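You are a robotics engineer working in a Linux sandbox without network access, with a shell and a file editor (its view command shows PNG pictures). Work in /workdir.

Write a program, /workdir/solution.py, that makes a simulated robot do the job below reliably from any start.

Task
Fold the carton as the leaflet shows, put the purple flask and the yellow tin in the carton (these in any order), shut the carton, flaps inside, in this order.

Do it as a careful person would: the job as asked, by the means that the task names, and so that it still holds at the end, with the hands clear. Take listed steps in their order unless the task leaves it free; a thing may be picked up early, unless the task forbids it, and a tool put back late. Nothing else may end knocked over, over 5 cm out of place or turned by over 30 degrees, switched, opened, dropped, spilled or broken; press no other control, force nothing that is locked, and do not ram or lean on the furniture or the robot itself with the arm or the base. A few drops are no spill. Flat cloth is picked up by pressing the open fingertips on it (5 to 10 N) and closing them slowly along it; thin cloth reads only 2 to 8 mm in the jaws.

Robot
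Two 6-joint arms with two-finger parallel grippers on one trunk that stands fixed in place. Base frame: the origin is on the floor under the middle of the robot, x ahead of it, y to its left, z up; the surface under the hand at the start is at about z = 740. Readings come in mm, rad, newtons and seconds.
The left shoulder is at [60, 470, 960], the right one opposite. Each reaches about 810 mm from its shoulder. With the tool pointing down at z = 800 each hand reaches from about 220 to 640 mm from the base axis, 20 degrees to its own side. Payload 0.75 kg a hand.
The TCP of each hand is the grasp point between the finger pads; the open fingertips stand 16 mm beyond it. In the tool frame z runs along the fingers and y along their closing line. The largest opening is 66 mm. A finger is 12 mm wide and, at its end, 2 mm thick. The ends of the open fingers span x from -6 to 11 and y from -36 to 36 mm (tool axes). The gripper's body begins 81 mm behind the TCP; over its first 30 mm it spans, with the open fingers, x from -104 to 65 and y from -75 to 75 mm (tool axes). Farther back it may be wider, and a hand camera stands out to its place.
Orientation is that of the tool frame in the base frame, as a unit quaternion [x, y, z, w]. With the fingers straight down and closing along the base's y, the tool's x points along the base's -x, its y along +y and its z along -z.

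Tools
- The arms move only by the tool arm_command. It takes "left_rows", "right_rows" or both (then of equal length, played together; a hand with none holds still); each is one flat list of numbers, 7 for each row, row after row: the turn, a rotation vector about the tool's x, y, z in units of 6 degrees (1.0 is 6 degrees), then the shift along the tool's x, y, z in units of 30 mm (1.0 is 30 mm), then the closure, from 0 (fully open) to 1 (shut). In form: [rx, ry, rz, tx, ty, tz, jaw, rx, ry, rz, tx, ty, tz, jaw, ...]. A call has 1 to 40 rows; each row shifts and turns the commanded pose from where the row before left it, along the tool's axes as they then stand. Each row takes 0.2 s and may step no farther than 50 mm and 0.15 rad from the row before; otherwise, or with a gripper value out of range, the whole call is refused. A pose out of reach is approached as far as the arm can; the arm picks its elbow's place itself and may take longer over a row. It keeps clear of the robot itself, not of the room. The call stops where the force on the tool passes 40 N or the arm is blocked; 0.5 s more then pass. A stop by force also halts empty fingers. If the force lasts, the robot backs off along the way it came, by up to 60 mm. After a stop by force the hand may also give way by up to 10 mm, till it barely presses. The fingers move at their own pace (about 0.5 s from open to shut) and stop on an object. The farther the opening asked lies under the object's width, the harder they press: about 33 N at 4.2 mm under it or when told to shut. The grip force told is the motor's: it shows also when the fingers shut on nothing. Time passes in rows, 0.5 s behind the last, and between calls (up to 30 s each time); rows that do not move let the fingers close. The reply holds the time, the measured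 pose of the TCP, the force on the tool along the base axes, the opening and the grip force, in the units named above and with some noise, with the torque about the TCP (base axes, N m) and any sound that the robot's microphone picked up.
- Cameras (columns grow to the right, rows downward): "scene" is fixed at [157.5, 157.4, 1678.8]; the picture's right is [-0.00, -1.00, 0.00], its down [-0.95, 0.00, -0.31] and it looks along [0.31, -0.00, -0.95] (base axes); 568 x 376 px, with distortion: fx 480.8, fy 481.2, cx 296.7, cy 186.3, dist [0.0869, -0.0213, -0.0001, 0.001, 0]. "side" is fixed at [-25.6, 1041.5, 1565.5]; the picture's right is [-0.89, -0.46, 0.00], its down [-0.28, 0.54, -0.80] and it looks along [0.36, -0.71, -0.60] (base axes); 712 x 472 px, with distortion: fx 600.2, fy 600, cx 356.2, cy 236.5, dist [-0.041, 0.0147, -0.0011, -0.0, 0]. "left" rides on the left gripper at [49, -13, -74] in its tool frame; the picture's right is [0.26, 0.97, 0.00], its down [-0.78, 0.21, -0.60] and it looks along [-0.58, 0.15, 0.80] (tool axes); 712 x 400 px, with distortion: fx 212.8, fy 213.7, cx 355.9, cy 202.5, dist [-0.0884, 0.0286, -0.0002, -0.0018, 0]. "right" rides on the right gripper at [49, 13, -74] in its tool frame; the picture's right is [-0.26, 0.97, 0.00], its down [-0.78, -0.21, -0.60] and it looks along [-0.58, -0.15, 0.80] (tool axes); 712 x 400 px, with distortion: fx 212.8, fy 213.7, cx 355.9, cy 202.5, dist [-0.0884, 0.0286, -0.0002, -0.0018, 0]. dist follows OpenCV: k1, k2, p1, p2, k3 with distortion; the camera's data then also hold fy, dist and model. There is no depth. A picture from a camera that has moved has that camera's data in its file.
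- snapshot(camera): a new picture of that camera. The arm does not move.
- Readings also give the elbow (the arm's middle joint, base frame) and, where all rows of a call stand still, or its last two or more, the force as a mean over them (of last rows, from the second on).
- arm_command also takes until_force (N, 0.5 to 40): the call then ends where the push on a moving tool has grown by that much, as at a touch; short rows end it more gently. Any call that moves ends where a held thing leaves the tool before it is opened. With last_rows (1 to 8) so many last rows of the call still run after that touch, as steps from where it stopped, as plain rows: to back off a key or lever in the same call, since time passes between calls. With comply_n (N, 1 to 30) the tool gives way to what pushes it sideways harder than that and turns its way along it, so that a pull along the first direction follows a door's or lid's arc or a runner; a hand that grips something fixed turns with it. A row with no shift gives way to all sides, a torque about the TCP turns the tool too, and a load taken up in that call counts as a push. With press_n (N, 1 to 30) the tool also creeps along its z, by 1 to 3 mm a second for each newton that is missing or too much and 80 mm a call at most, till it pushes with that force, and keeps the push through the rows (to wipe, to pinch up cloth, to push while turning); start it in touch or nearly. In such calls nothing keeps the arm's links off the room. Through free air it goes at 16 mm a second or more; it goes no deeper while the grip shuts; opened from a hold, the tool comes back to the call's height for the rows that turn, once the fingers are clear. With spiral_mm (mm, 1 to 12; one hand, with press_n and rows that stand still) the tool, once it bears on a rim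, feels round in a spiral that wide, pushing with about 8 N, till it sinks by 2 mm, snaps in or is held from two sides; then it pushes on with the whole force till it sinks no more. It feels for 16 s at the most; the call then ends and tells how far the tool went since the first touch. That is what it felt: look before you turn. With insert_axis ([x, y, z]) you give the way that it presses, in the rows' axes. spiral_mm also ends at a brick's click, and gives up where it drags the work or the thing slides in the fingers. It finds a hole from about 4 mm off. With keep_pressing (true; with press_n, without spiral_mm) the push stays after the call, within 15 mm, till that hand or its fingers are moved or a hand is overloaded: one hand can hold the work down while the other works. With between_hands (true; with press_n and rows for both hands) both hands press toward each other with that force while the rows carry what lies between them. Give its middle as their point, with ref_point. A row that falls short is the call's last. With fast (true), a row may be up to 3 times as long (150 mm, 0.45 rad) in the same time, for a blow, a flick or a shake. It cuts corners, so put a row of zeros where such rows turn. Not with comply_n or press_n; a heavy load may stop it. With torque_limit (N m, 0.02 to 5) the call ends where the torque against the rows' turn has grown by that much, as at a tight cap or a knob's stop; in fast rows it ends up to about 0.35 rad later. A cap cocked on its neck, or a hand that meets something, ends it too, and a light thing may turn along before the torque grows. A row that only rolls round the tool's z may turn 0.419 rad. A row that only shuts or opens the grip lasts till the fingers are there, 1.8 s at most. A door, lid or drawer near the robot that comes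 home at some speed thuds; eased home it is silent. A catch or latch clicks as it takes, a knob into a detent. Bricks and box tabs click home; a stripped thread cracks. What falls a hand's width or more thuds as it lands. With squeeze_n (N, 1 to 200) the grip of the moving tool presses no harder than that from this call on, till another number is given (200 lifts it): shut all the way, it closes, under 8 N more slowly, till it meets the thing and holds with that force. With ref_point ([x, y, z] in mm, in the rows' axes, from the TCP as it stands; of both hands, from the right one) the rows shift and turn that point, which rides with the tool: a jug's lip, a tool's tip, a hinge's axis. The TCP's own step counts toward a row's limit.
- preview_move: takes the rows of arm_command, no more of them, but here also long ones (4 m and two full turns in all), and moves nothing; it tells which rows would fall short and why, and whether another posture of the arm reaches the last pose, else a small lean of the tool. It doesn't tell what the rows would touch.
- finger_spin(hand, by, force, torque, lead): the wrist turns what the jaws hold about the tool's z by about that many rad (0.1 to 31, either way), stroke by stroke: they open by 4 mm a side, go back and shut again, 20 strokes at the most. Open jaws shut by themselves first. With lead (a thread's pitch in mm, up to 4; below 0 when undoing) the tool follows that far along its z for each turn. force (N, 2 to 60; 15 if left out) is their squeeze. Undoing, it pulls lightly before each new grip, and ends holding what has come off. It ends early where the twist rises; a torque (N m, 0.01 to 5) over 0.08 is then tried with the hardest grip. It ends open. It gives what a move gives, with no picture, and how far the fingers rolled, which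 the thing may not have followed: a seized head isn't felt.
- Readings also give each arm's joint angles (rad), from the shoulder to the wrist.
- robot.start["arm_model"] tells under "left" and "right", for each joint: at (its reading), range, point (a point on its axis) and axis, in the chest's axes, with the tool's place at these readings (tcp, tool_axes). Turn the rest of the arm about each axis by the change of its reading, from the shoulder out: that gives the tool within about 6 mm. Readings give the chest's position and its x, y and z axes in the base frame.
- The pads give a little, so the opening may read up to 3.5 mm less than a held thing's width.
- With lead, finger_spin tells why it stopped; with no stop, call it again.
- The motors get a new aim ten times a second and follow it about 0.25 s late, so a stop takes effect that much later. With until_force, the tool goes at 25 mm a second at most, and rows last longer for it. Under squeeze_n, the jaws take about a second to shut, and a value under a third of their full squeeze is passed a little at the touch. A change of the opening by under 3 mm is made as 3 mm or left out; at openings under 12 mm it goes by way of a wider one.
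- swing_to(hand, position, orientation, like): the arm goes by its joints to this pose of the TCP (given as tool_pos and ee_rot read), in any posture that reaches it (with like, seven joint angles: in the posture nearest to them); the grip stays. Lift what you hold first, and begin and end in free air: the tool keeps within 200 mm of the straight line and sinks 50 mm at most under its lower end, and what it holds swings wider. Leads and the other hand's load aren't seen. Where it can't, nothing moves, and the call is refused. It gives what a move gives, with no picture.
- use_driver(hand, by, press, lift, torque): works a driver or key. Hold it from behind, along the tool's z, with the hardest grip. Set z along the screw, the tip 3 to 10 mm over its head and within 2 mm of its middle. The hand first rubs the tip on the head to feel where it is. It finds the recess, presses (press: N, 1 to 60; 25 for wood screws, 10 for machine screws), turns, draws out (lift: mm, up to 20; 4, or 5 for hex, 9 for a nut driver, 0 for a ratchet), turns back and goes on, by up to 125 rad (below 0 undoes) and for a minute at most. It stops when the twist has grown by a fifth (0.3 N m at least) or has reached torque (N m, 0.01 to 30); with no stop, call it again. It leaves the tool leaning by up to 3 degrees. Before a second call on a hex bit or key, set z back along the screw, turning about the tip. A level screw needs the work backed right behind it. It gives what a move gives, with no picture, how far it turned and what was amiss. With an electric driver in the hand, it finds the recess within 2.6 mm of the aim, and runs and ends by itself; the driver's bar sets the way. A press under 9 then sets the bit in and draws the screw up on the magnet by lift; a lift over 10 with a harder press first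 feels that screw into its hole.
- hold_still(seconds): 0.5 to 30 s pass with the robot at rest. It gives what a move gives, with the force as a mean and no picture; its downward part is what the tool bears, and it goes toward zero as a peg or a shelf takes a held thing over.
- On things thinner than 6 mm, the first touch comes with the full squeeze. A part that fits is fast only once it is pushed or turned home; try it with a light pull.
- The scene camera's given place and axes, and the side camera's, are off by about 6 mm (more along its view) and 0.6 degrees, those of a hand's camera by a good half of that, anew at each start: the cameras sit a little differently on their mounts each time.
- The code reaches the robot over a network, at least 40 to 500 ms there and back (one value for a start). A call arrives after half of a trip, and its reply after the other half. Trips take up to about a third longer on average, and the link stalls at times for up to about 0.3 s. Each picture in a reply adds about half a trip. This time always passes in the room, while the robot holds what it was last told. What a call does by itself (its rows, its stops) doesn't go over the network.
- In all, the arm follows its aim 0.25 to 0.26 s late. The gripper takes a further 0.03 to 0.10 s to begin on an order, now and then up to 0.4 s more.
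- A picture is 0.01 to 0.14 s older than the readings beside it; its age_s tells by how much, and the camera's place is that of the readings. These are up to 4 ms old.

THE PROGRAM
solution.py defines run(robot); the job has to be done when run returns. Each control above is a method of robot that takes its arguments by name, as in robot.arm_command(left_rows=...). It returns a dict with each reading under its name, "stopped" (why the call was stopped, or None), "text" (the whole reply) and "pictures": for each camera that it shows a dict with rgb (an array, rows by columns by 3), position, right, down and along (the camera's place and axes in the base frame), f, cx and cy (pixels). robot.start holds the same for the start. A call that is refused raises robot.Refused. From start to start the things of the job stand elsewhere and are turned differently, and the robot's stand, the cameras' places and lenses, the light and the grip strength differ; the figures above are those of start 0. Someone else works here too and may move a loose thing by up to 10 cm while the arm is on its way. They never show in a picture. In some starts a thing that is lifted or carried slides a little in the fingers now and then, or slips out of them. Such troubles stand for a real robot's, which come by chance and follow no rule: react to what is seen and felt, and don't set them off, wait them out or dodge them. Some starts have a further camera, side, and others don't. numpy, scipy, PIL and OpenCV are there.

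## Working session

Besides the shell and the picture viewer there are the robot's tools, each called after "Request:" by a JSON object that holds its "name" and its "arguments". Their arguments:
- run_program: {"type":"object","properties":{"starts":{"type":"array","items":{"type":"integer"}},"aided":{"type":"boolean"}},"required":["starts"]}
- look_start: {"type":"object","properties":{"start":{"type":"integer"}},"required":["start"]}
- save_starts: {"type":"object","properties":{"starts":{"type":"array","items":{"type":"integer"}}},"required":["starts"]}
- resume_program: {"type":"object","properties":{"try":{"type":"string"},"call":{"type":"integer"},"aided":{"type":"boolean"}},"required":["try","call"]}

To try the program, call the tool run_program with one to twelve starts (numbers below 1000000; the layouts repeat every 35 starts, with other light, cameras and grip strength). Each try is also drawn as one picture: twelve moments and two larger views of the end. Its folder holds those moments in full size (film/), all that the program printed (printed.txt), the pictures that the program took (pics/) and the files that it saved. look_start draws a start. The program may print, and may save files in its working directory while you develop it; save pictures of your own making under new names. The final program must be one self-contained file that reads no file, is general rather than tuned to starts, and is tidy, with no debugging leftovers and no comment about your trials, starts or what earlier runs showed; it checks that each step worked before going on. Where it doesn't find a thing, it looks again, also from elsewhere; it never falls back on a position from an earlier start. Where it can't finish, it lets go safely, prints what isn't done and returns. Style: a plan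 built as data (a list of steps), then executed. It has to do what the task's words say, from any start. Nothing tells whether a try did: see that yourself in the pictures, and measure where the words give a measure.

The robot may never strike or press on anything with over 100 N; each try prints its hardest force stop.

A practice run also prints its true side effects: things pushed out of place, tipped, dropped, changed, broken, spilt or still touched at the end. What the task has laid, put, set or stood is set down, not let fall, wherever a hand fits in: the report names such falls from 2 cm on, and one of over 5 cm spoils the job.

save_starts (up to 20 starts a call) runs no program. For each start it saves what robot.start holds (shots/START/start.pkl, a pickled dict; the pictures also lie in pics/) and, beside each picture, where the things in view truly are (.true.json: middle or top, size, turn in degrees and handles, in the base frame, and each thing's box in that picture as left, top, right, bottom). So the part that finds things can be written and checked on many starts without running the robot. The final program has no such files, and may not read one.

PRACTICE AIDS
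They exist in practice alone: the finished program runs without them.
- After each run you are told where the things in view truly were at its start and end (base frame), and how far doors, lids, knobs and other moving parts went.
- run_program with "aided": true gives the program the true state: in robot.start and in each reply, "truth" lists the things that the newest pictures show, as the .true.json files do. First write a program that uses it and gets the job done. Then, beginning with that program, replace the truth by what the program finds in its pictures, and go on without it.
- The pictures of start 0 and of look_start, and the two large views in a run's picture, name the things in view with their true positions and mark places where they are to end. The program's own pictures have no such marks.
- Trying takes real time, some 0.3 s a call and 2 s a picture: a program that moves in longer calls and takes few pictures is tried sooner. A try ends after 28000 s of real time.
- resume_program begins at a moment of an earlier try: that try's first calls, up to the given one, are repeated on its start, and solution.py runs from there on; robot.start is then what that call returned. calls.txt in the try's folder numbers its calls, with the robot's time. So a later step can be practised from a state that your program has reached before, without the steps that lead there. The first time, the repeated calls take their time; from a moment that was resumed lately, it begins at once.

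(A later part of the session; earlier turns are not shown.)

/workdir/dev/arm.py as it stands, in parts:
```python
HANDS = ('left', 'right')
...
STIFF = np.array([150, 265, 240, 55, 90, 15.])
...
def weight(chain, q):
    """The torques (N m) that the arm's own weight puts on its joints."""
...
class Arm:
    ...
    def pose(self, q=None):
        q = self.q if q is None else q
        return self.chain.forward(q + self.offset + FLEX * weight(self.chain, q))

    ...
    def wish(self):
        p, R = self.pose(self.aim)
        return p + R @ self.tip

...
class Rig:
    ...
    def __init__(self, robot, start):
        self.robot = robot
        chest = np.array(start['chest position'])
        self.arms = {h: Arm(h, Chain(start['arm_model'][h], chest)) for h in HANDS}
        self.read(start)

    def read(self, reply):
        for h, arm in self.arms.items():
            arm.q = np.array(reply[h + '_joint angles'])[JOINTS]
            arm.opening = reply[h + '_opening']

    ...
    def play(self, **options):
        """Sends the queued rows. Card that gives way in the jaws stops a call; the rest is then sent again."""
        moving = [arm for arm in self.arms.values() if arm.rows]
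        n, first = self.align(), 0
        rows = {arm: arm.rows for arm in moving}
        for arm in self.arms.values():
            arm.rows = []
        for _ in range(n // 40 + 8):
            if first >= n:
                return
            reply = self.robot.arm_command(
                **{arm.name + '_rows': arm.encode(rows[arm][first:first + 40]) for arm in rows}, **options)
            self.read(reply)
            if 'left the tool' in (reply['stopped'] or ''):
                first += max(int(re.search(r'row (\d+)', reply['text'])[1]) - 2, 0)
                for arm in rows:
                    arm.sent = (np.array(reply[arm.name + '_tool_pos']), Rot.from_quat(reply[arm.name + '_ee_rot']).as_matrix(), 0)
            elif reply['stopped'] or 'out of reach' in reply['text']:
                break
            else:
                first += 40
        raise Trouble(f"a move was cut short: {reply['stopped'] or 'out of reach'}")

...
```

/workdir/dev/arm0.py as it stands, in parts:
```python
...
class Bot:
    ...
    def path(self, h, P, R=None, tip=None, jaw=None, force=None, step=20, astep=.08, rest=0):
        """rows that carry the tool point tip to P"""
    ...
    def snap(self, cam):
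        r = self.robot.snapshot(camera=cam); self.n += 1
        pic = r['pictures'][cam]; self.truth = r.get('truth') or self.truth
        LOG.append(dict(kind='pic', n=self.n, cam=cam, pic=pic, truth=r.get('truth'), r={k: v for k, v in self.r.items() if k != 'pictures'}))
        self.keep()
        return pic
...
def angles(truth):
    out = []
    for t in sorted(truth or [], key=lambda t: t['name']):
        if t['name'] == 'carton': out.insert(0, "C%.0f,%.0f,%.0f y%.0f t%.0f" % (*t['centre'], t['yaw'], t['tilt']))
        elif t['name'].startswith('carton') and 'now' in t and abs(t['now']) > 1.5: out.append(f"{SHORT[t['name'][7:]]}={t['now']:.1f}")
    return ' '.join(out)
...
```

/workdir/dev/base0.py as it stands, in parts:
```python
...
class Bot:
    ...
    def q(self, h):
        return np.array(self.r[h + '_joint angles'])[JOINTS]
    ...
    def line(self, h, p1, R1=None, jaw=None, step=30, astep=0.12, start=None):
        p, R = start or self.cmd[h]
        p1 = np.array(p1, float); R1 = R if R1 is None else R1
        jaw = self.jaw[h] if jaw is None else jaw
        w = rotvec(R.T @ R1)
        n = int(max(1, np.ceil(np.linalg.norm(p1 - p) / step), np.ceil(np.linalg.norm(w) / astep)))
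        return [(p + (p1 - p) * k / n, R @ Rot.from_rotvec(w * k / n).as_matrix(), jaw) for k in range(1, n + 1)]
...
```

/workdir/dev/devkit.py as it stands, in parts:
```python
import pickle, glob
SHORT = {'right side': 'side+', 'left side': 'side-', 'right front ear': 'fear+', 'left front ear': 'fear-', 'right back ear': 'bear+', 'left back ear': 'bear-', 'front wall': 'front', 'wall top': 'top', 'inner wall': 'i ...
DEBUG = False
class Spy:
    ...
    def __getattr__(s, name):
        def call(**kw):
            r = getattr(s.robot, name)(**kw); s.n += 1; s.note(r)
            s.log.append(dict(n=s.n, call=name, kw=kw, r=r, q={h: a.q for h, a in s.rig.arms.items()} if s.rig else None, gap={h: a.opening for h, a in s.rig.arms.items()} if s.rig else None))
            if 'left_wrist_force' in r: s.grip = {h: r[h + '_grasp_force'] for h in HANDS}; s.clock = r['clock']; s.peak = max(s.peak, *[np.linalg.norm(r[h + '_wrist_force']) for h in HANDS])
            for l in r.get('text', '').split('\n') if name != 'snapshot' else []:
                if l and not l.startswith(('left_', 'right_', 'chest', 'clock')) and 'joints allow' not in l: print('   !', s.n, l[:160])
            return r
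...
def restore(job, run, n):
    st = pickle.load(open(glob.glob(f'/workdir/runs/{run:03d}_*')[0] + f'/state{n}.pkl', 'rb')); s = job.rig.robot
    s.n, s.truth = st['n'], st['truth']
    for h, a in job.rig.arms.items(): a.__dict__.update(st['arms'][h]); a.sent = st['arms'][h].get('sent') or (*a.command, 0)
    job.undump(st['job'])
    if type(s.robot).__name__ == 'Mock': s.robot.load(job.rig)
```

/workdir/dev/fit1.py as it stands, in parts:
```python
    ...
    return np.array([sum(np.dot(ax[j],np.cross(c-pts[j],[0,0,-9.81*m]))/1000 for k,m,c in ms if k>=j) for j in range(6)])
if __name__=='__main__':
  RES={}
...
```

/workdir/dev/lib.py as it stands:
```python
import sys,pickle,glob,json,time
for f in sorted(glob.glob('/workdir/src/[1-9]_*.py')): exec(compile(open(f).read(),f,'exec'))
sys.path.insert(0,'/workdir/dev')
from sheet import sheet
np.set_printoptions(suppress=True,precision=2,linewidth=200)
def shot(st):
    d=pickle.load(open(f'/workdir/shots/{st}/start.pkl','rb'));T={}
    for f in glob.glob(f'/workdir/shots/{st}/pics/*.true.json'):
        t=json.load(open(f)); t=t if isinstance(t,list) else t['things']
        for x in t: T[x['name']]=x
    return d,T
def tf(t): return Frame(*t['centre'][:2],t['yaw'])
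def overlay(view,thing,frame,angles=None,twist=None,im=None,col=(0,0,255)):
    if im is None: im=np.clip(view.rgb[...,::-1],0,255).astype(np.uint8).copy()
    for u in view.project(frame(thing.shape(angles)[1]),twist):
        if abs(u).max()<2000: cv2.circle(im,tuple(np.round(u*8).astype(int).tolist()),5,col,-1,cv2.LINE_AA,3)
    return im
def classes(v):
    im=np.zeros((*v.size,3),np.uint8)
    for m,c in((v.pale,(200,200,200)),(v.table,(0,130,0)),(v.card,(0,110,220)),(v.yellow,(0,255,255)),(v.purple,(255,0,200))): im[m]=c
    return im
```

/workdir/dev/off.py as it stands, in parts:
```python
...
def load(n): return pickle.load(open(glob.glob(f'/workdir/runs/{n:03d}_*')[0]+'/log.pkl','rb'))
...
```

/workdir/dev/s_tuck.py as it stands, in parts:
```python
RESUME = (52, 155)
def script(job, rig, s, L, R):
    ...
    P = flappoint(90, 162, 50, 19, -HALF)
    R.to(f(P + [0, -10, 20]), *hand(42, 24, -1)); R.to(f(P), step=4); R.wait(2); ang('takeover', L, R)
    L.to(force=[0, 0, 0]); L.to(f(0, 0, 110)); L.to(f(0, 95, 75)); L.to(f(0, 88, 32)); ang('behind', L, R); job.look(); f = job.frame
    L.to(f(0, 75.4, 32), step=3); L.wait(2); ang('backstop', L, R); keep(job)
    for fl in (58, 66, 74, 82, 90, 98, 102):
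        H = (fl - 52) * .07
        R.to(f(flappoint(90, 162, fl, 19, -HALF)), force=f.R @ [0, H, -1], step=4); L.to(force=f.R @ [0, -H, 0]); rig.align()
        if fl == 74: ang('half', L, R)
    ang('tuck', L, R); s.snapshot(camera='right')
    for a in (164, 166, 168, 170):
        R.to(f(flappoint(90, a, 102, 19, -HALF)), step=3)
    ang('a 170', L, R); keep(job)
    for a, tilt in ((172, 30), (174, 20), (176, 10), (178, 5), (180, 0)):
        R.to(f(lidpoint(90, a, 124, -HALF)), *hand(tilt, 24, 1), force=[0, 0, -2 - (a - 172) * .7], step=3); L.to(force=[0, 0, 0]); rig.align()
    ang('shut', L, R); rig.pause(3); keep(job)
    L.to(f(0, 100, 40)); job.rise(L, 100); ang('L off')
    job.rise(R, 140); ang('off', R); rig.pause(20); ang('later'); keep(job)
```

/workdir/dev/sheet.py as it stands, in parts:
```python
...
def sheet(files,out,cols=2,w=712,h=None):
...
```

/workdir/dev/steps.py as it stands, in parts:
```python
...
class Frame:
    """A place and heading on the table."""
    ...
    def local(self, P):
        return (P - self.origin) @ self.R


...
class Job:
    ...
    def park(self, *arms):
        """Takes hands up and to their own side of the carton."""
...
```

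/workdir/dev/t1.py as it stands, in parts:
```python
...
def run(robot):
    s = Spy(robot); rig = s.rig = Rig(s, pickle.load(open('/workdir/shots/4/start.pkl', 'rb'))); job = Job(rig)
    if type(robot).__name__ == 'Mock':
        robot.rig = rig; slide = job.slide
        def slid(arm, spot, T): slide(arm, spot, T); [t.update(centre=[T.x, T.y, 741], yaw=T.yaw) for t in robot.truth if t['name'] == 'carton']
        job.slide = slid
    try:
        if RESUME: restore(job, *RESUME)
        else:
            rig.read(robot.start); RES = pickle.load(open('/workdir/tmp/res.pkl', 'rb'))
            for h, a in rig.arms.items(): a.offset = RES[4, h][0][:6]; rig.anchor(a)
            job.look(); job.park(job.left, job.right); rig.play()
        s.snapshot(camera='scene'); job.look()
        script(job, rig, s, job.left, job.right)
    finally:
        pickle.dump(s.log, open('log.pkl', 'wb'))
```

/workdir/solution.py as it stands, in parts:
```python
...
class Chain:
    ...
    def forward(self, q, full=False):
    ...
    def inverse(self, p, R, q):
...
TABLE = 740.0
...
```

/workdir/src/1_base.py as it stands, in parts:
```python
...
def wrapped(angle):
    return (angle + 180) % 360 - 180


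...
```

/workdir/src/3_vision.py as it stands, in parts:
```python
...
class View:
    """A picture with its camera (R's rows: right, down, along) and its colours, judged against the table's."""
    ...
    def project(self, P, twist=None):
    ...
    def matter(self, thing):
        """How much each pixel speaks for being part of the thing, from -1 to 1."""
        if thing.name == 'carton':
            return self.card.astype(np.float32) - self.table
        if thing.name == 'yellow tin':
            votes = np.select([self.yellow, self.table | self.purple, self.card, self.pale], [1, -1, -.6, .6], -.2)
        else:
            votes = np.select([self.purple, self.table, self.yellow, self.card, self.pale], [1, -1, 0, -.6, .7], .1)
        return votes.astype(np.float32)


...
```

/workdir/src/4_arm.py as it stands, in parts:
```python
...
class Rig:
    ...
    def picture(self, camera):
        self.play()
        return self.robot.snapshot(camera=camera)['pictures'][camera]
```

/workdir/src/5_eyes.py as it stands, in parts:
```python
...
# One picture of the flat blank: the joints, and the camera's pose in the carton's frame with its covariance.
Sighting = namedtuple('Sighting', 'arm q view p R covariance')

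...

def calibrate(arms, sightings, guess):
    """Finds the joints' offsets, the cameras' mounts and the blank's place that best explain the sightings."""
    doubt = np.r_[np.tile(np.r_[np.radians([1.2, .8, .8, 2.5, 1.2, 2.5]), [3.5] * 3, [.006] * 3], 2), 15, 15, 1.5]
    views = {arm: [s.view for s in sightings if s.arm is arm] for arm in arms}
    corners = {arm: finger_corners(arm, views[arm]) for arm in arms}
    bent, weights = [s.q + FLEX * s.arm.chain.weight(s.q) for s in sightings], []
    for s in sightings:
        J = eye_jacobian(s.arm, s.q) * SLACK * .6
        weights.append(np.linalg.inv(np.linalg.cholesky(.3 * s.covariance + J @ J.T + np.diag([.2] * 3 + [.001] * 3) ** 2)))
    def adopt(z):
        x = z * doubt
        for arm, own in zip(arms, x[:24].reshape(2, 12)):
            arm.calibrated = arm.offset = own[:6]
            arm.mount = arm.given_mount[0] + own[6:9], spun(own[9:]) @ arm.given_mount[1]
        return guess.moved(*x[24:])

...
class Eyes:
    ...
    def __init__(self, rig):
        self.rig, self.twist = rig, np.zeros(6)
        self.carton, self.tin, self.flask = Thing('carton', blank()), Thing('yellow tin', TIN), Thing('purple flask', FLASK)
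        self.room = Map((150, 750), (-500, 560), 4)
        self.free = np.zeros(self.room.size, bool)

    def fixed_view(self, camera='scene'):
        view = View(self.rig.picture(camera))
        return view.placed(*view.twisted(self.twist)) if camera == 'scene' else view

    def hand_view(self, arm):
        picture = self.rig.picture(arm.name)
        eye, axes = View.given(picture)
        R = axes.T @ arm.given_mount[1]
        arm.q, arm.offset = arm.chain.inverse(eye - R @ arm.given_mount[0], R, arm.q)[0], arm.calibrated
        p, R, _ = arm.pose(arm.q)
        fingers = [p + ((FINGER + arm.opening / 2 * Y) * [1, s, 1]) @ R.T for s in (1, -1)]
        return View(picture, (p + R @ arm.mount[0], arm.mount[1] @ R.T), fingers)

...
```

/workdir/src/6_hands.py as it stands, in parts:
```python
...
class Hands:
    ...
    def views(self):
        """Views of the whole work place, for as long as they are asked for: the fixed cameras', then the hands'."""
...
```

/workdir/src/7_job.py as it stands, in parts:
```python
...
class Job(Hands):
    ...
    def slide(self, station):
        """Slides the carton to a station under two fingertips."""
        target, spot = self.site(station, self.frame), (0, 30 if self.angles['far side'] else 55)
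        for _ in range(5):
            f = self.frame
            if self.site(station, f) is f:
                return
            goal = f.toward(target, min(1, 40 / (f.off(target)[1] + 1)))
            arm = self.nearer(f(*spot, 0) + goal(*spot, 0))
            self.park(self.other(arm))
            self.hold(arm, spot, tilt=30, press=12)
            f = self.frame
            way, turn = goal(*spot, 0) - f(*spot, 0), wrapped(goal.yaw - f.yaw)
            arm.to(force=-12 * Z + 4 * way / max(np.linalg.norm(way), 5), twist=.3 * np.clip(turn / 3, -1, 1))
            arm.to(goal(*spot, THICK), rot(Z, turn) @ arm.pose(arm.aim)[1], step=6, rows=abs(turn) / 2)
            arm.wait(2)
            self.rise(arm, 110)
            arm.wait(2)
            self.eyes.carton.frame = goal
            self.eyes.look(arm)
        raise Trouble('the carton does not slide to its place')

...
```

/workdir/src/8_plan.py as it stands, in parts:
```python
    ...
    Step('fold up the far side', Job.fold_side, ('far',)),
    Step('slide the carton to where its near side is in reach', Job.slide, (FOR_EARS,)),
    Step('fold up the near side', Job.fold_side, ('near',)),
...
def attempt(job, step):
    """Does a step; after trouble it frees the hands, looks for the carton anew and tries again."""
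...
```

```bash
cd /workdir; mkdir -p dev/old; for f in arm.py arm0.py b.sh base0.py devkit.py e?.py fit[2-7].py mock.py s1.py s2.py s_lid.py s_tuck.py steps.py t1.py; do mv dev/$f dev/old/ 2>/dev/null; done; mv dev/e?.py dev/fit[2-7].py dev/old/ 2>/dev/null
cat > dev/kit.py <<'E'


# ================================================================ development only
import pickle, glob, time, traceback
NAMES = {'right side': 'far side', 'left side': 'near side', 'right front ear': 'far front ear', 'left front ear': 'near front ear', 'right back ear': 'far back ear', 'left back ear': 'near back ear', 'front wall': 'front', 'wall top': 'top', 'inner wall': 'inner', 'back wall': 'back', 'lid': 'lid', 'right lid wing': 'far wing', 'left lid wing': 'near wing', 'lid flap': 'flap'}
def ab(n): return ''.join(w[0] for w in n.split()[:-1]) + n.split()[-1]
def fmt(v, d=1): return '(' + ' '.join('%.*f' % (d, x) for x in v) + ')'
def ff(f): return '(%.1f %.1f %.1f)' % (f.x, f.y, f.yaw)
LOG = open('log.txt', 'w', buffering=1)
def log(*a): print(SPY.n, '%.0fs' % SPY.clock, *a, file=LOG)
class Spy:
    def __init__(s, robot):
        s.robot, s.n, s.truth, s.Refused, s.start, s.peak, s.clock, s.shown, s.views = robot, 0, {}, robot.Refused, robot.start, 0, 0, {}, []
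        s.note(robot.start)
    def note(s, r):
        for t in r.get('truth') or []: s.truth[NAMES.get(t['name'][7:], t['name'])] = dict(t, n=s.n)
    def __getattr__(s, name):
        def call(**kw):
            try: r = getattr(s.robot, name)(**kw)
            except s.Refused as e: s.n += 1; log('   ! refused', name, str(e)[:200]); raise
            s.n += 1; s.note(r)
            if name == 'snapshot': s.picture = r['pictures'][kw['camera']]; s.camera = kw['camera']
            else:
                s.clock = r['clock']; s.peak = max(s.peak, *[np.linalg.norm(r[h + '_wrist_force']) for h in HANDS])
                for l in r.get('text', '').split('\n'):
                    if l and not l.startswith(('left_', 'right_', 'chest', 'clock')) and 'joints allow' not in l: log('   !', name, l[:200])
            return r
        return call
    def frame(s, name='carton'):
        t = s.truth.get(name); return t and Frame(*t['centre'][:2], t['yaw'])
    def changes(s):
        out = []
        for k, t in s.truth.items():
            v = (t['now'],) if k in NAMES.values() else (*t['centre'], t['yaw'], t['tilt']) if k in ('carton', 'yellow tin', 'purple flask') else None
            if v and np.abs(np.array(v) - s.shown.get(k, 0)).max() > 1.5: s.shown[k] = np.array(v); out.append(ab(k) + '=' + ','.join('%.0f' % x for x in v))
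        return ' '.join(out)
def felt(a):
    _, R, J, _ = a.chain.forward(a.q); J = (J[:3] + np.cross(J[3:].T, R @ a.tip).T) / 1000; d = np.array([.3, .7, .5, .15, .2, .1])
    return np.linalg.lstsq(J.T / d[:, None], (STIFF * (a.aim - a.q) + a.load) / d, rcond=None)[0]
def wrap(cls, name):
    def deco(fn):
        old = getattr(cls, name); setattr(cls, name, lambda *a, **k: fn(old, *a, **k))
    return deco
@wrap(Rig, 'play')
def _(old, rig, **k):
    moving = [a for a in rig.arms if a.rows]
    try: old(rig, **k)
    finally:
        f = JOB.frame or Frame(0, 0); s = ''
        for a in moving:
            p, R, _ = a.pose(a.q); P = p + R @ (a.tip * [1, a.opening / max(a.gap, 1), 1])
            if P[2] < TABLE + 200: s += f"{a.name[0]}{fmt(f.local(P), 0)} e{fmt((P - a.wish()) @ f.R, 0)} F{fmt(felt(a) @ f.R, 0)} o{a.opening:.1f}/{min(a.gap, a.clench):.0f} "
        c = SPY.changes()
        if s or c: log(' ', s, c, 'PEAK%.0f' % SPY.peak * int(SPY.peak > 34)); SPY.peak = 0
@wrap(Rig, 'pause')
def _(old, rig, t):
    old(rig, t); log('  held', SPY.changes())
def note_view(eyes, view, arm=None):
    SPY.views.append(dict(n=SPY.n, step=STEP, camera=SPY.camera, picture={k: v for k, v in SPY.picture.items() if k != 'rgb'}, pose=(view.p, view.R), q=arm and arm.q, offset=arm and arm.offset, mount=arm and arm.mount, opening=arm and arm.opening,
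        frames={t.name: t.frame and (t.frame.x, t.frame.y, t.frame.yaw) for t in (eyes.carton, eyes.tin, eyes.flask)}, angles=dict(eyes.carton.angles), truth=dict(SPY.truth), measured=[]))
    return view
@wrap(Eyes, 'hand_view')
def _(old, eyes, arm): return note_view(eyes, old(eyes, arm), arm)
@wrap(Eyes, 'fixed_view')
def _(old, eyes, *a): return note_view(eyes, old(eyes, *a))
def against(thing):
    t = SPY.frame(thing.name); f = thing.frame
    if t and thing.name == 'purple flask': t = Frame(*t(0, -12, 0)[:2], t.yaw)
    return ff(f) + (' err' + fmt((f.x - t.x, f.y - t.y, wrapped(f.yaw - t.yaw) * (thing.name != 'yellow tin'))) if t else '')
@wrap(Eyes, 'follow')
def _(old, eyes, view, doubt, unsure=()):
    r = old(eyes, view, doubt, unsure); SPY.views[-1].update(unsure=unsure, fit=r and dict(frame=(r.frame.x, r.frame.y, r.frame.yaw), twist=r.twist))
    log('  look', SPY.camera, against(eyes.carton), r and f'{r.agreed}/{r.denied} tw{fmt(r.twist[:3])}'); return r
@wrap(Eyes, 'spot')
def _(old, eyes, view, thing, *a):
    r = old(eyes, view, thing, *a); log('  spot', SPY.camera, thing.name, against(thing) if r else 'NOT SEEN'); return r
@wrap(Eyes, 'sight')
def _(old, eyes, arm):
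    r = old(eyes, arm)
    if not r: log('  no sighting')
    return r
@wrap(Eyes, 'measure')
def _(old, eyes, view, name, **k):
    r = old(eyes, view, name, **k); t = SPY.truth.get(name); SPY.views[-1]['measured'].append(name)
    log('  measure', name, r, t and ('true %.0f' % t['now'] + '?' * (t['n'] != SPY.n)))
    if TRUE_ANGLES and t: r = eyes.carton.angles[name] = t['now']
    return r
@wrap(Job, 'calibrate')
def _(old, job):
    old(job); log('  calibrated', against(job.eyes.carton), *[fmt(np.degrees(a.offset)) + fmt(a.mount[0] - a.given_mount[0]) for a in job.rig.arms], 'scene', fmt(job.eyes.twist[:3]))
def checkpoint(job, k):
    e = job.eyes; SPY.views and pickle.dump(SPY.views, open('views.pkl', 'wb'))
    pickle.dump(dict(n=SPY.n, truth=SPY.truth, arms=[{k: v for k, v in a.__dict__.items() if k != 'chain'} for a in job.rig.arms], twist=e.twist, free=e.free, angles=e.carton.angles, lead=job.lead, clicks=job.rig.clicks,
        frames=[t.frame and (t.frame.x, t.frame.y, t.frame.yaw) for t in (e.carton, e.tin, e.flask)]), open(f'state{k}.pkl', 'wb'))
def restore(job, folder, k):
    st = pickle.load(open(f'{folder}/state{k}.pkl', 'rb')); e = job.eyes; SPY.n, SPY.truth = st['n'], st['truth']
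    for a, d in zip(job.rig.arms, st['arms']): a.__dict__.update(d)
    e.twist, e.free, job.lead, job.rig.clicks = st['twist'], st['free'], st['lead'], st['clicks']; e.carton.angles.update(st['angles'])
    for t, f in zip((e.carton, e.tin, e.flask), st['frames']): t.frame = f and Frame(*f)
_print = print
def print(*a, **k):
    if 'file' not in k: log('  >>', *a)
    _print(*a, **k)
def run(robot):
    global SPY, JOB, STEP
    SPY = Spy(robot); first = 0
    if RESUME: SPY.start = pickle.load(open(f'/workdir/runs/{RESUME[0]}/start.pkl', 'rb'))
    pickle.dump(SPY.start, open('start.pkl', 'wb'))
    JOB = job = Job(SPY)
    if RESUME: restore(job, '/workdir/runs/' + RESUME[0], RESUME[1]); first = RESUME[1]
    if hasattr(robot, 'attach'): robot.attach(globals())
    try:
        for STEP, step in list(enumerate(PLAN))[first:LAST + 1]:
            checkpoint(job, STEP); log('STEP', STEP, step.name)
            if not attempt(job, step): print('FAILED', STEP, step.name); break
        else: STEP += 1; checkpoint(job, STEP); print('ok to', STEP)
        if not hasattr(robot, 'attach'): job.park(*job.rig.arms); job.eyes.fixed_view()
        SPY.shown = {}; print('END', SPY.changes())
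    except Exception: log(traceback.format_exc()); raise
    finally: pickle.dump(SPY.views, open('views.pkl', 'wb'))
E
cat > dev/b.sh <<'E'
#!/bin/bash
# dev build: b.sh [LAST] [TRUE_ANGLES] [RESUME] [extra.py]
cd /workdir; { cat src/[1-9]_*.py; echo "LAST, TRUE_ANGLES, RESUME = ${1:-99}, ${2:-False}, ${3:-None}"; cat dev/kit.py $4; } > solution.py; python3 -m py_compile solution.py
E
chmod +x dev/b.sh
cat > dev/mock.py <<'E'
"""contact-free stand-in for the robot: catches crashes, reach problems and near misses before a real try"""
import sys,pickle,glob,json,os,numpy as np,cv2
from scipy.spatial.transform import Rotation as Rot
from scipy.spatial import cKDTree
def box(x,y,z,n=12): return np.array([(a,b,c) for a in np.linspace(*x,2+int((x[1]-x[0])/n)) for b in np.linspace(*y,2+int((y[1]-y[0])/n)) for c in np.linspace(*z,2+int((z[1]-z[0])/n))])
BODY=np.vstack([box((-28,28),(-75,75),(-111,-81)),box((30,65),(-30,30),(-110,-62)),box((-115,-28),(-21,21),(-140,-85)),box((-35,35),(-35,35),(-235,-111),18)])
class Mock:
    class Refused(Exception): pass
    def __init__(s,st):
        s.start=pickle.load(open(f'/workdir/shots/{st}/start.pkl','rb'));s.T={}
        for f in glob.glob(f'/workdir/shots/{st}/pics/*.true.json'):
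            t=json.load(open(f))
            for x in (t if isinstance(t,list) else t['things']): s.T[x['name']]=x
        s.start.setdefault('text','');s.t=0;s.worst={};s.notes=[]
    def attach(s,g):
        s.g=g;job=s.job=g['JOB'];eyes=job.eyes;s.arms={a.name:a for a in job.rig.arms};Frame=g['Frame']
        s.q={h:a.q for h,a in s.arms.items()};s.cmd={h:a.sent[:2] for h,a in s.arms.items()}
        s.true={n:Frame(*s.T[n]['centre'][:2],s.T[n]['yaw']) for n in('carton','yellow tin','purple flask')}
        f=s.true['purple flask'];s.true['purple flask']=Frame(*f(0,-12,0)[:2],f.yaw)
        view=g['View'](s.start['pictures']['scene']);view.table|=g['grown']((view.light<-.55)&~view.purple,2)>0
        def spot(v,t,*a):
            if t.frame is None or t.name!='carton': t.frame=s.true[t.name]
            return True
        def seen(*a): job.rig.play(); s.t+=.5; return view
        want={'top':63,'inner':15,'flap':50,'back':19,'far wing':98,'near wing':98}
        def measure(v,n,**k): eyes.carton.angles[n]=want.get(n,87); return eyes.carton.angles[n]
        eyes.spot,eyes.fixed_view,eyes.hand_view,eyes.look,eyes.measure=spot,seen,seen,seen,measure
        eyes.sight=lambda arm:(seen(),g['Sighting'](arm,0,0,0,0,0))[1]
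        g['calibrate']=lambda *a:eyes.carton.frame;g['fit']=lambda *a,**k:g['Fit'](eyes.carton.frame,0,np.zeros(6),0,0,0,0)
        carry=job.carry
        def carried(arm,tilt,item,path):
            way=arm.pose(arm.aim)[1][:,2];flip=way@item.frame.R[:,1]*-arm.side<0
            s.true[item.name]=Frame(*path[-1][:2],180*flip);s.notes.append('%s%s%d(%.0f,%.0f)'%(item.name[0],arm.name[0].upper(),tilt,*path[-1][:2]));carry(arm,tilt,item,path)
        job.carry=carried
        slide=g['Job'].slide
        s.last=None
    def note(s,key,value,limit):
        if value<limit and value<s.worst.get((s.g['STEP'],key),1e9): s.worst[s.g['STEP'],key]=value
    def reply(s):
        r={k:v for k,v in s.start.items() if k not in('pictures','arm_model')}; r.update(text='click',stopped=None,clock=s.t,pictures={})
        f=s.job.frame
        if f and f is not s.last: s.last=f; s.notes.append('C%d(%.0f,%.0f)'%(s.g['STEP'],f.x,f.y))
        for h,a in s.arms.items():
            p,R=a.chain.forward(a.aim)[:2]; r[h+'_joint angles']=np.insert(a.aim,2,0).tolist(); r[h+'_tool_pos']=p.tolist(); r[h+'_ee_rot']=Rot.from_matrix(R).as_quat().tolist(); r[h+'_opening']=a.gap+2*(s.g['STEP'] in(4,6,10,15,16) and 50<a.gap<57)
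        return r
    def swing_to(s,hand,position,orientation,like=None):
        s.cmd[hand]=(np.array(position),Rot.from_quat(orientation).as_matrix()); s.t+=1; return s.reply()
    def arm_command(s,left_rows=None,right_rows=None,**kw):
        rows={h:np.reshape(r,(-1,7)) for h,r in(('left',left_rows),('right',right_rows)) if r is not None};n=len(next(iter(rows.values())));assert n<=40 and all(len(r)==n for r in rows.values())
        for k in range(n):
            for h in rows:
                r=rows[h][k];ch=s.arms[h].chain;p,R=s.cmd[h]; assert np.linalg.norm(r[:3])*np.radians(6)<=.15 and np.linalg.norm(r[3:6])*30<=50 and 0<=r[6]<=1,(h,r)
                s.cmd[h]=(p+R@r[3:6]*30,R@Rot.from_rotvec(np.radians(6)*r[:3]).as_matrix()); q,e=ch.inverse(*s.cmd[h],s.q[h])
                s.note('reach '+h[0],-e,-1);s.note('jump '+h[0],-np.abs(q-s.q[h]).max()*100,-30);s.note('q5 '+h[0],q[4]*100,25);s.q[h]=q
            if k%2==0 or k==n-1:
                B={}
                for h,a in s.arms.items():
                    p,R=a.chain.forward(s.q[h]+s.g['SAG']*a.chain.weight(s.q[h]))[:2];B[h]=p+np.vstack([BODY,s.g['FINGER']+[0,15,0],(s.g['FINGER']+[0,15,0])*[1,-1,1]])@R.T
                    if h in rows: near=B[h][B[h][:,2]<845];s.note('platform '+h[0],near[:,0].min()-178 if len(near) else 99,12)
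                if np.linalg.norm(s.cmd['left'][0]-s.cmd['right'][0])<330: s.note('hands',cKDTree(B['left']).query(B['right'])[0].min(),22)
        s.t+=.2*n+.8; return s.reply()
    def hold_still(s,seconds): s.t+=seconds; return s.reply()
if __name__=='__main__':
    os.makedirs('/workdir/tmp/mock',exist_ok=True); os.chdir('/workdir/tmp/mock')
    for st in map(int,sys.argv[1:]):
        g={};exec(compile(open('/workdir/solution.py').read(),'/workdir/solution.py','exec'),g);m=Mock(st);out=[]
        g['_print']=lambda *a,**k:out.append(' '.join(map(str,a))) if 'file' not in k else print(*a,**k)
        g['run'](m);print(st,'%.0fs'%m.t,*m.notes,*[o for o in dict.fromkeys(out) if not o.startswith(('END','ok to'))],'|',*['%d:%s=%.0f'%(*k,v) for k,v in m.worst.items()],flush=True)
        f=m.job.eyes.free;cv2.imwrite(f'free{st}.png',f[::-1,::-1]*np.uint8(255))
E
dev/b.sh; time python3 dev/mock.py 4
```

```text
4 921s C1(344,-38) pR36(526,-68) C3(318,-64) C5(366,-84) C9(302,-52) C14(362,-64) yR12(335,-37) pR24(392,-64) | 4:hands=1 6:hands=1 6:platform r=7 7:platform l=1 7:hands=3 8:hands=9 10:hands=15 11:hands=3 15:hands=1 16:hands=0 20:hands=10
real	0m9.148s
user	0m9.117s
sys	0m0.088s
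```

```bash
cd /workdir; python3 - <<'E'
s=open('/workdir/dev/mock.py').read()
s=s.replace("""                if np.linalg.norm(s.cmd['left'][0]-s.cmd['right'][0])<330: s.note('hands',cKDTree(B['left']).query(B['right'])[0].min(),22)
""","""                if np.linalg.norm(s.cmd['left'][0]-s.cmd['right'][0])<330:
                    d,i=cKDTree(B['left']).query(B['right']);j=d.argmin();s.note('hands',d[j],22)
                    if os.environ.get('V') and d[j]<22:
                        PT=np.vstack([BODY,s.g['FINGER'],s.g['FINGER']]);print(s.g['STEP'],s.g['SPY'].n,k,'%.0f'%d[j],*[s.job.frame.local(s.cmd[h][0]).round() for h in s.arms],PT[i[j]].round(),PT[j].round())
""")
open('/workdir/dev/mock.py','w').write(s)
E
V=1 python3 dev/mock.py 4 | awk '{k=$1" "$2; if(!(k in m)||$4<m[k]){m[k]=$4;l[k]=$0}; c[k]++} END{for(k in l) print l[k], "n="c[k]}' | sort -n -k1 -k2 | cut -c1-150
```

```text
4 35 10 19 [-30.  44. -10.] [ 71. -31.  -1.] [-115.   21.  -85.] [  28.  -75. -111.] n=4
4 36 0 19 [-30.  44. -10.] [ 79. -27.  16.] [-115.   21.  -85.] [  28.  -75. -101.] n=2
4 37 0 19 [-30.  44. -10.] [ 81. -27.  15.] [-115.   21.  -85.] [  28.  -75. -101.] n=2
4 38 4 3 [-30.  44. -10.] [ 72. -26.  15.] [-115.   21.  -85.] [  28.  -75. -111.] n=12
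4 39 4 1 [-30.  44. -10.] [ 95. -21.  46.] [-115.   21.  -85.] [  28.  -75. -101.] n=5
4 40 22 3 [-17.  41.  -0.] [ 30. -26.  53.] [-104.   21.  -96.] [ 65. -30. -62.] n=8
4 42 0 18 [-32.  44. -10.] [ 36. -23.  55.] [-115.   21.  -96.] [ 53. -30. -62.] n=1
4 921s C1(344,-38) pR36(526,-68) C3(318,-64) C5(366,-84) C9(302,-52) C14(362,-64) yR12(335,-37) pR24(392,-64) | 4:hands=1 6:hands=1 6:platform r=7 7:p
6 49 38 21 [  5.  45. -17.] [-94. -26.  44.] [-115.  -21.  -96.] [ 28.  75. -81.] n=2
6 50 6 5 [  5.  45. -17.] [-83. -26.  19.] [-115.  -21.  -85.] [ 28.  75. -81.] n=8
6 51 0 9 [  5.  45. -17.] [-87. -34.   8.] [-115.  -21.  -85.] [  28.   75. -101.] n=2
6 52 0 9 [  5.  45. -17.] [-88. -34.   7.] [-115.  -21.  -85.] [  28.   75. -101.] n=2
6 53 12 3 [  5.  45. -17.] [-73. -36.  14.] [-93. -21. -96.] [  65.   30. -110.] n=12
6 54 4 1 [  5.  45. -17.] [-86. -23.  39.] [-115.  -10.  -85.] [ 28.  63. -91.] n=6
6 55 20 2 [ -2.  43. -19.] [-30. -30.  47.] [-115.  -10. -107.] [ 65.  30. -62.] n=13
6 57 0 4 [15. 40. -5.] [-22. -26.  48.] [-115.  -21. -107.] [ 65.  30. -72.] n=5
7 66 18 7 [-73.  60.  43.] [-11. -21.  -4.] [ 65. -30. -81.] [-115.   21.  -85.] n=3
7 68 0 3 [-67.  61.  62.] [-11. -21.  -4.] [ 65. -30. -62.] [-115.   21.  -85.] n=3
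8 76 18 9 [-14.  26. -18.] [-70. -61.  39.] [-115.  -21.  -96.] [ 65.  30. -62.] n=3
8 78 0 18 [-14.  26. -18.] [-68. -65.  51.] [-115.  -21.  -96.] [ 65.  30. -62.] n=1
10 91 22 15 [-10. -67.   0.] [   5. -112.   40.] [-115.  -10.  -85.] [ 22.  38. -50.] n=4
10 93 0 18 [-11. -54. -20.] [   9. -108.   43.] [-115.  -10.  -85.] [ 22.  38. -50.] n=1
11 103 3 3 [-10.  59.  -8.] [  2. -56.  35.] [-115.  -21.  -85.] [ 28.  75. -91.] n=3
11 104 0 3 [-10.  59.  -8.] [  2. -55.  34.] [-115.  -21.  -85.] [ 28.  75. -91.] n=3
11 105 0 3 [-10.  59.  -8.] [  3. -52.  28.] [-115.  -21.  -96.] [  28.   75. -111.] n=3
11 106 0 5 [-10.  59.  -8.] [  8. -52.  39.] [-104.   21.  -85.] [ -6.  75. -81.] n=3
11 107 0 5 [-10.  59.  -8.] [  8. -56.  40.] [-115.   21.  -85.] [ -6.  75. -81.] n=3
11 108 0 5 [-10.  59.  -8.] [  8. -59.  40.] [-115.   21.  -85.] [ -6.  75. -81.] n=3
11 109 0 6 [-10.  59.  -8.] [  8. -61.  40.] [-115.   21.  -85.] [ -6.  75. -81.] n=4
11 110 0 4 [-10.  59.  -8.] [  6. -63.  26.] [-115.   21.  -85.] [  -6.   75. -101.] n=2
11 111 0 4 [-10.  59.  -8.] [  5. -63.  25.] [-115.   21.  -85.] [  -6.   75. -101.] n=2
11 112 0 4 [-10.  59.  -8.] [  5. -55.  25.] [-115.   21.  -96.] [  -6.   75. -111.] n=2
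11 113 0 6 [-10.  59.  -8.] [  9. -63.  46.] [-115.   21.  -85.] [ -6.  75. -81.] n=1
15 122 6 16 [ 76. 190.  35.] [-13. 119. -17.] [ 28.  75. -81.] [-115.  -21.  -85.] n=8
15 123 0 18 [ 67. 197.  15.] [-13. 119. -17.] [ 28.  63. -91.] [-115.  -21.  -85.] n=2
15 124 0 18 [ 68. 197.  15.] [-13. 119. -17.] [ 28.  63. -91.] [-115.  -21.  -85.] n=2
15 125 10 2 [ 56. 197.  17.] [-13. 119. -17.] [ 65.  30. -91.] [-93. -21. -85.] n=12
15 126 0 3 [ 65. 196.  25.] [-13. 119. -17.] [  65.   30. -110.] [-104.  -21. -107.] n=5
15 127 22 1 [ 30. 196.  49.] [  3. 121.  -4.] [ 65.  10. -62.] [-115.  -21.  -85.] n=14
15 129 0 9 [ 34. 194.  48.] [-14. 119. -17.] [ 65.  30. -62.] [-115.  -21.  -96.] n=7
15 131 6 16 [-70. 196.  19.] [-14. 119. -17.] [ 65. -30. -81.] [-93.  21. -85.] n=8
15 132 0 17 [-74. 203.   8.] [-14. 119. -17.] [ 65. -30. -91.] [-93.  21. -85.] n=2
15 133 0 17 [-76. 203.   8.] [-14. 119. -17.] [ 65. -30. -91.] [-93.  21. -85.] n=2
15 134 12 1 [-63. 205.  13.] [-14. 119. -17.] [  53.  -30. -110.] [-115.    0.  -85.] n=12
15 135 6 2 [-67. 189.  46.] [-14. 119. -17.] [ 53. -30. -91.] [-115.   10. -107.] n=7
15 136 24 2 [-21. 201.  34.] [-22. 121. -19.] [ 65.  10. -62.] [-115.   21.  -85.] n=14
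15 138 2 2 [-26. 197.  46.] [ -5. 123.  -6.] [ 65. -10. -62.] [-115.   21.  -85.] n=8
16 147 12 0 [ -5. 238.  14.] [-13. 119. -17.] [   6.  -75. -111.] [-104.    0.  -85.] n=11
16 148 6 1 [ 10. 239.  48.] [-13. 119. -17.] [ 28. -75. -81.] [-115.   10.  -85.] n=4
20 186 0 10 [  5. -18. 130.] [-77. -25.  46.] [ 65. -30. -62.] [-115.  -21.  -85.] n=2
20 187 0 12 [  5. -18. 130.] [-75. -21.  52.] [ 65. -30. -62.] [-115.  -21.  -85.] n=3
20 189 8 17 [  5. -23.  92.] [  8. -72.  97.] [ 8.  2. 16.] [ 8.  0. 16.] n=2
```

```bash
cd /workdir; cat > tmp/a.py <<'E'
exec(open('/workdir/dev/lib.py').read())
ims=[]
for st,h in ((0,'left'),(0,'right'),(4,'left'),(7,'left'),(12,'left'),(2,'left')):
    d,T=shot(st)
    if 'side' not in d['pictures']: continue
    v=View(d['pictures']['side']);p=np.array(d[h+'_tool_pos']);R=Rot.from_quat(d[h+'_ee_rot']).as_matrix()
    c=np.round(v.project(p-110*R[:,2])).astype(int);r=110;K=2.4
    im=cv2.copyMakeBorder(d['pictures']['side']['rgb'][...,::-1],200,200,200,200,0)[c[1]+200-r:c[1]+200+r,c[0]+200-r:c[0]+200+r]
    im=(255*(cv2.resize(im,None,fx=K,fy=K,interpolation=cv2.INTER_CUBIC)/255.)**.6).astype(np.uint8)
    for b in (((-28,28),(-75,75),(-111,-81)),((30,65),(-30,30),(-110,-62)),((-115,-28),(-21,21),(-140,-85)),((-3,8),(-33,33),(16,16))):
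        P=np.array([(x,y,z) for x in b[0] for y in b[1] for z in b[2]],float);u=(v.project(p+P@R.T)-c+r)*K
        for i in range(8):
            for j in(1,2,4):
                if not i&j: cv2.line(im,tuple(u[i].astype(int).tolist()),tuple(u[i|j].astype(int).tolist()),(0,0,255),1)
    ims.append(im)
sheet(ims,'/workdir/tmp/s.png',3,520)
E
python3 tmp/a.py
```

```text
(no output)
```

View /workdir/tmp/s.png

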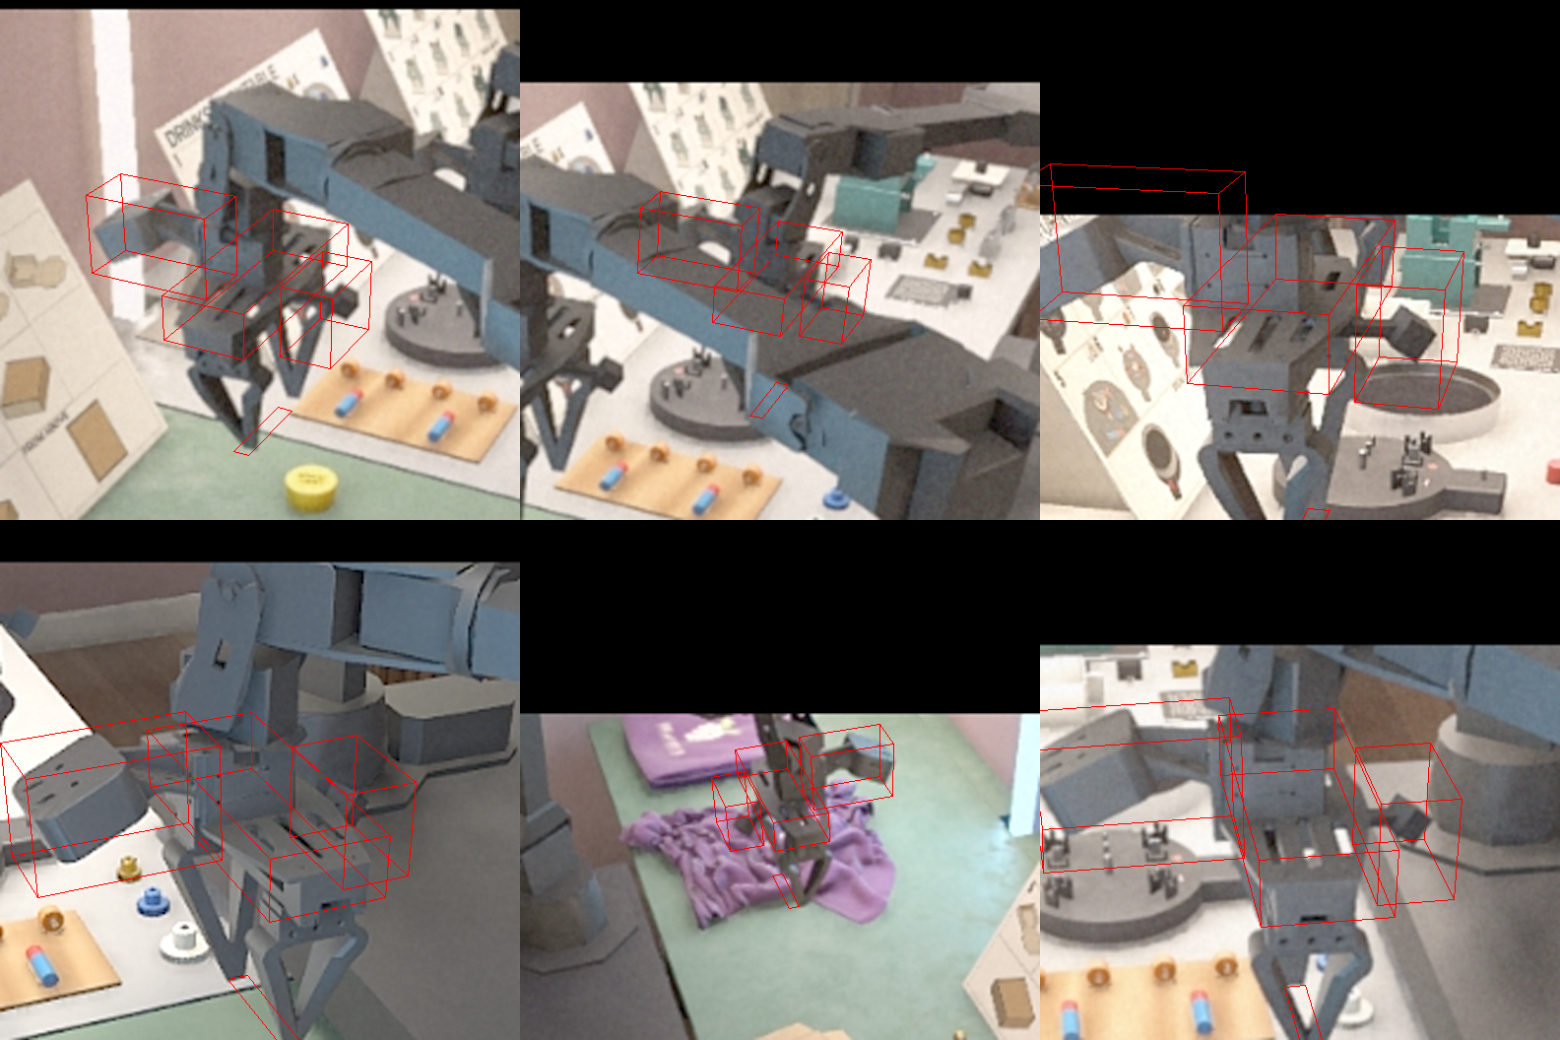

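```bash
cd /workdir; python3 - <<'E'
s=open('/workdir/dev/mock.py').read()
a=s.index('BODY=');b=s.index('class Mock')
s=s[:a]+'''D405=np.array([(-100-12*u+36*v,y,-88-18*u-23*v) for u in(0,.5,1) for v in np.linspace(0,1,5) for y in(-21,-7,7,21)])
BODY=np.vstack([box((-21,21),(-75,75),(-100,-81),9),box((20,65),(-22,22),(-88,-70),9),D405,box((-70,-28),(-18,18),(-135,-118)),box((-30,30),(-30,30),(-235,-100),15)])
'''+s[b:]
s=s.replace("d[j]<22","d[j]<18").replace("d[j],22)","d[j],18)")
open('/workdir/dev/mock.py','w').write(s)
E
V=1 python3 dev/mock.py 4 | awk '{k=$1" "$2; if(!(k in m)||$4<m[k]){m[k]=$4;l[k]=$0}; c[k]++} END{for(k in l) print l[k], "n="c[k]}' | sort -n -k1 -k2 | cut -c1-130
```

```text
4 40 22 10 [-17.  41.  -0.] [ 30. -26.  53.] [-106.   21.  -97.] [ 65. -22. -70.] n=3
4 921s C1(344,-38) pR36(526,-68) C3(318,-64) C5(366,-84) C9(302,-52) C14(362,-64) yR12(335,-37) pR24(392,-64) | 4:hands=10 6:platf
6 54 6 16 [  5.  45. -17.] [-82. -17.  49.] [-112.    7. -106.] [  21.   75. -100.] n=1
6 55 24 4 [ -2.  43. -19.] [-22. -31.  37.] [-112.  -21. -106.] [ 65.  13. -70.] n=5
6 57 0 6 [15. 40. -5.] [-22. -26.  48.] [-112.  -21. -106.] [ 65.  22. -70.] n=2
11 103 3 14 [-10.  59.  -8.] [  2. -56.  35.] [-106.   21.  -97.] [-13.  75. -94.] n=1
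11 104 3 8 [-10.  59.  -8.] [  2. -54.  29.] [-100.   21.  -88.] [-13.  75. -94.] n=3
11 105 0 7 [-10.  59.  -8.] [  3. -52.  28.] [-100.   21.  -88.] [-13.  75. -94.] n=3
11 106 0 10 [-10.  59.  -8.] [  8. -52.  39.] [-112.    7. -106.] [   4.   75. -100.] n=3
11 107 0 14 [-10.  59.  -8.] [  8. -56.  40.] [-112.    7. -106.] [   4.   75. -100.] n=3
11 108 0 16 [-10.  59.  -8.] [  8. -59.  40.] [-112.    7. -106.] [   4.   75. -100.] n=3
11 109 0 18 [-10.  59.  -8.] [  8. -61.  40.] [-112.    7. -106.] [   4.   75. -100.] n=4
11 110 2 18 [-10.  59.  -8.] [  5. -64.  25.] [-100.    7.  -88.] [   4.   75. -100.] n=1
11 111 2 15 [-10.  59.  -8.] [  5. -61.  25.] [-100.    7.  -88.] [   4.   75. -100.] n=2
11 112 2 1 [-10.  59.  -8.] [  4. -45.  24.] [-100.    7.  -88.] [   4.   75. -100.] n=2
15 125 12 11 [ 55. 198.  17.] [-13. 119. -17.] [ 58.  22. -88.] [-100.  -21.  -88.] n=8
15 126 0 15 [ 65. 196.  25.] [-13. 119. -17.] [ 58.  22. -88.] [-100.  -21.  -88.] n=1
15 127 18 18 [ 41. 195.  57.] [  3. 121.  -4.] [ 65.  22. -70.] [-112.  -21. -106.] n=1
15 129 0 18 [ 34. 194.  48.] [-14. 119. -17.] [ 65.  22. -70.] [-112.  -21. -106.] n=1
15 134 10 12 [-65. 205.  13.] [-14. 119. -17.] [ 65. -13. -88.] [-100.   21.  -88.] n=9
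15 135 6 2 [-67. 189.  46.] [-14. 119. -17.] [ 58. -22. -76.] [-106.   21.  -97.] n=4
15 136 8 10 [-60. 194.  45.] [-22. 121. -19.] [ 65. -22. -70.] [-112.   21. -106.] n=4
15 138 0 16 [-18. 195.  43.] [ -5. 123.  -6.] [ 65.  -4. -70.] [-106.   21.  -97.] n=1
16 147 10 13 [ -5. 239.  13.] [-13. 119. -17.] [ -13.  -75. -100.] [-100.  -21.  -88.] n=8
16 148 0 11 [  1. 239.  29.] [-13. 119. -17.] [ -13.  -75. -100.] [-106.  -21.  -97.] n=3
20 189 8 17 [  5. -23.  92.] [  8. -72.  97.] [ 8.  2. 16.] [ 8.  0. 16.] n=2
```

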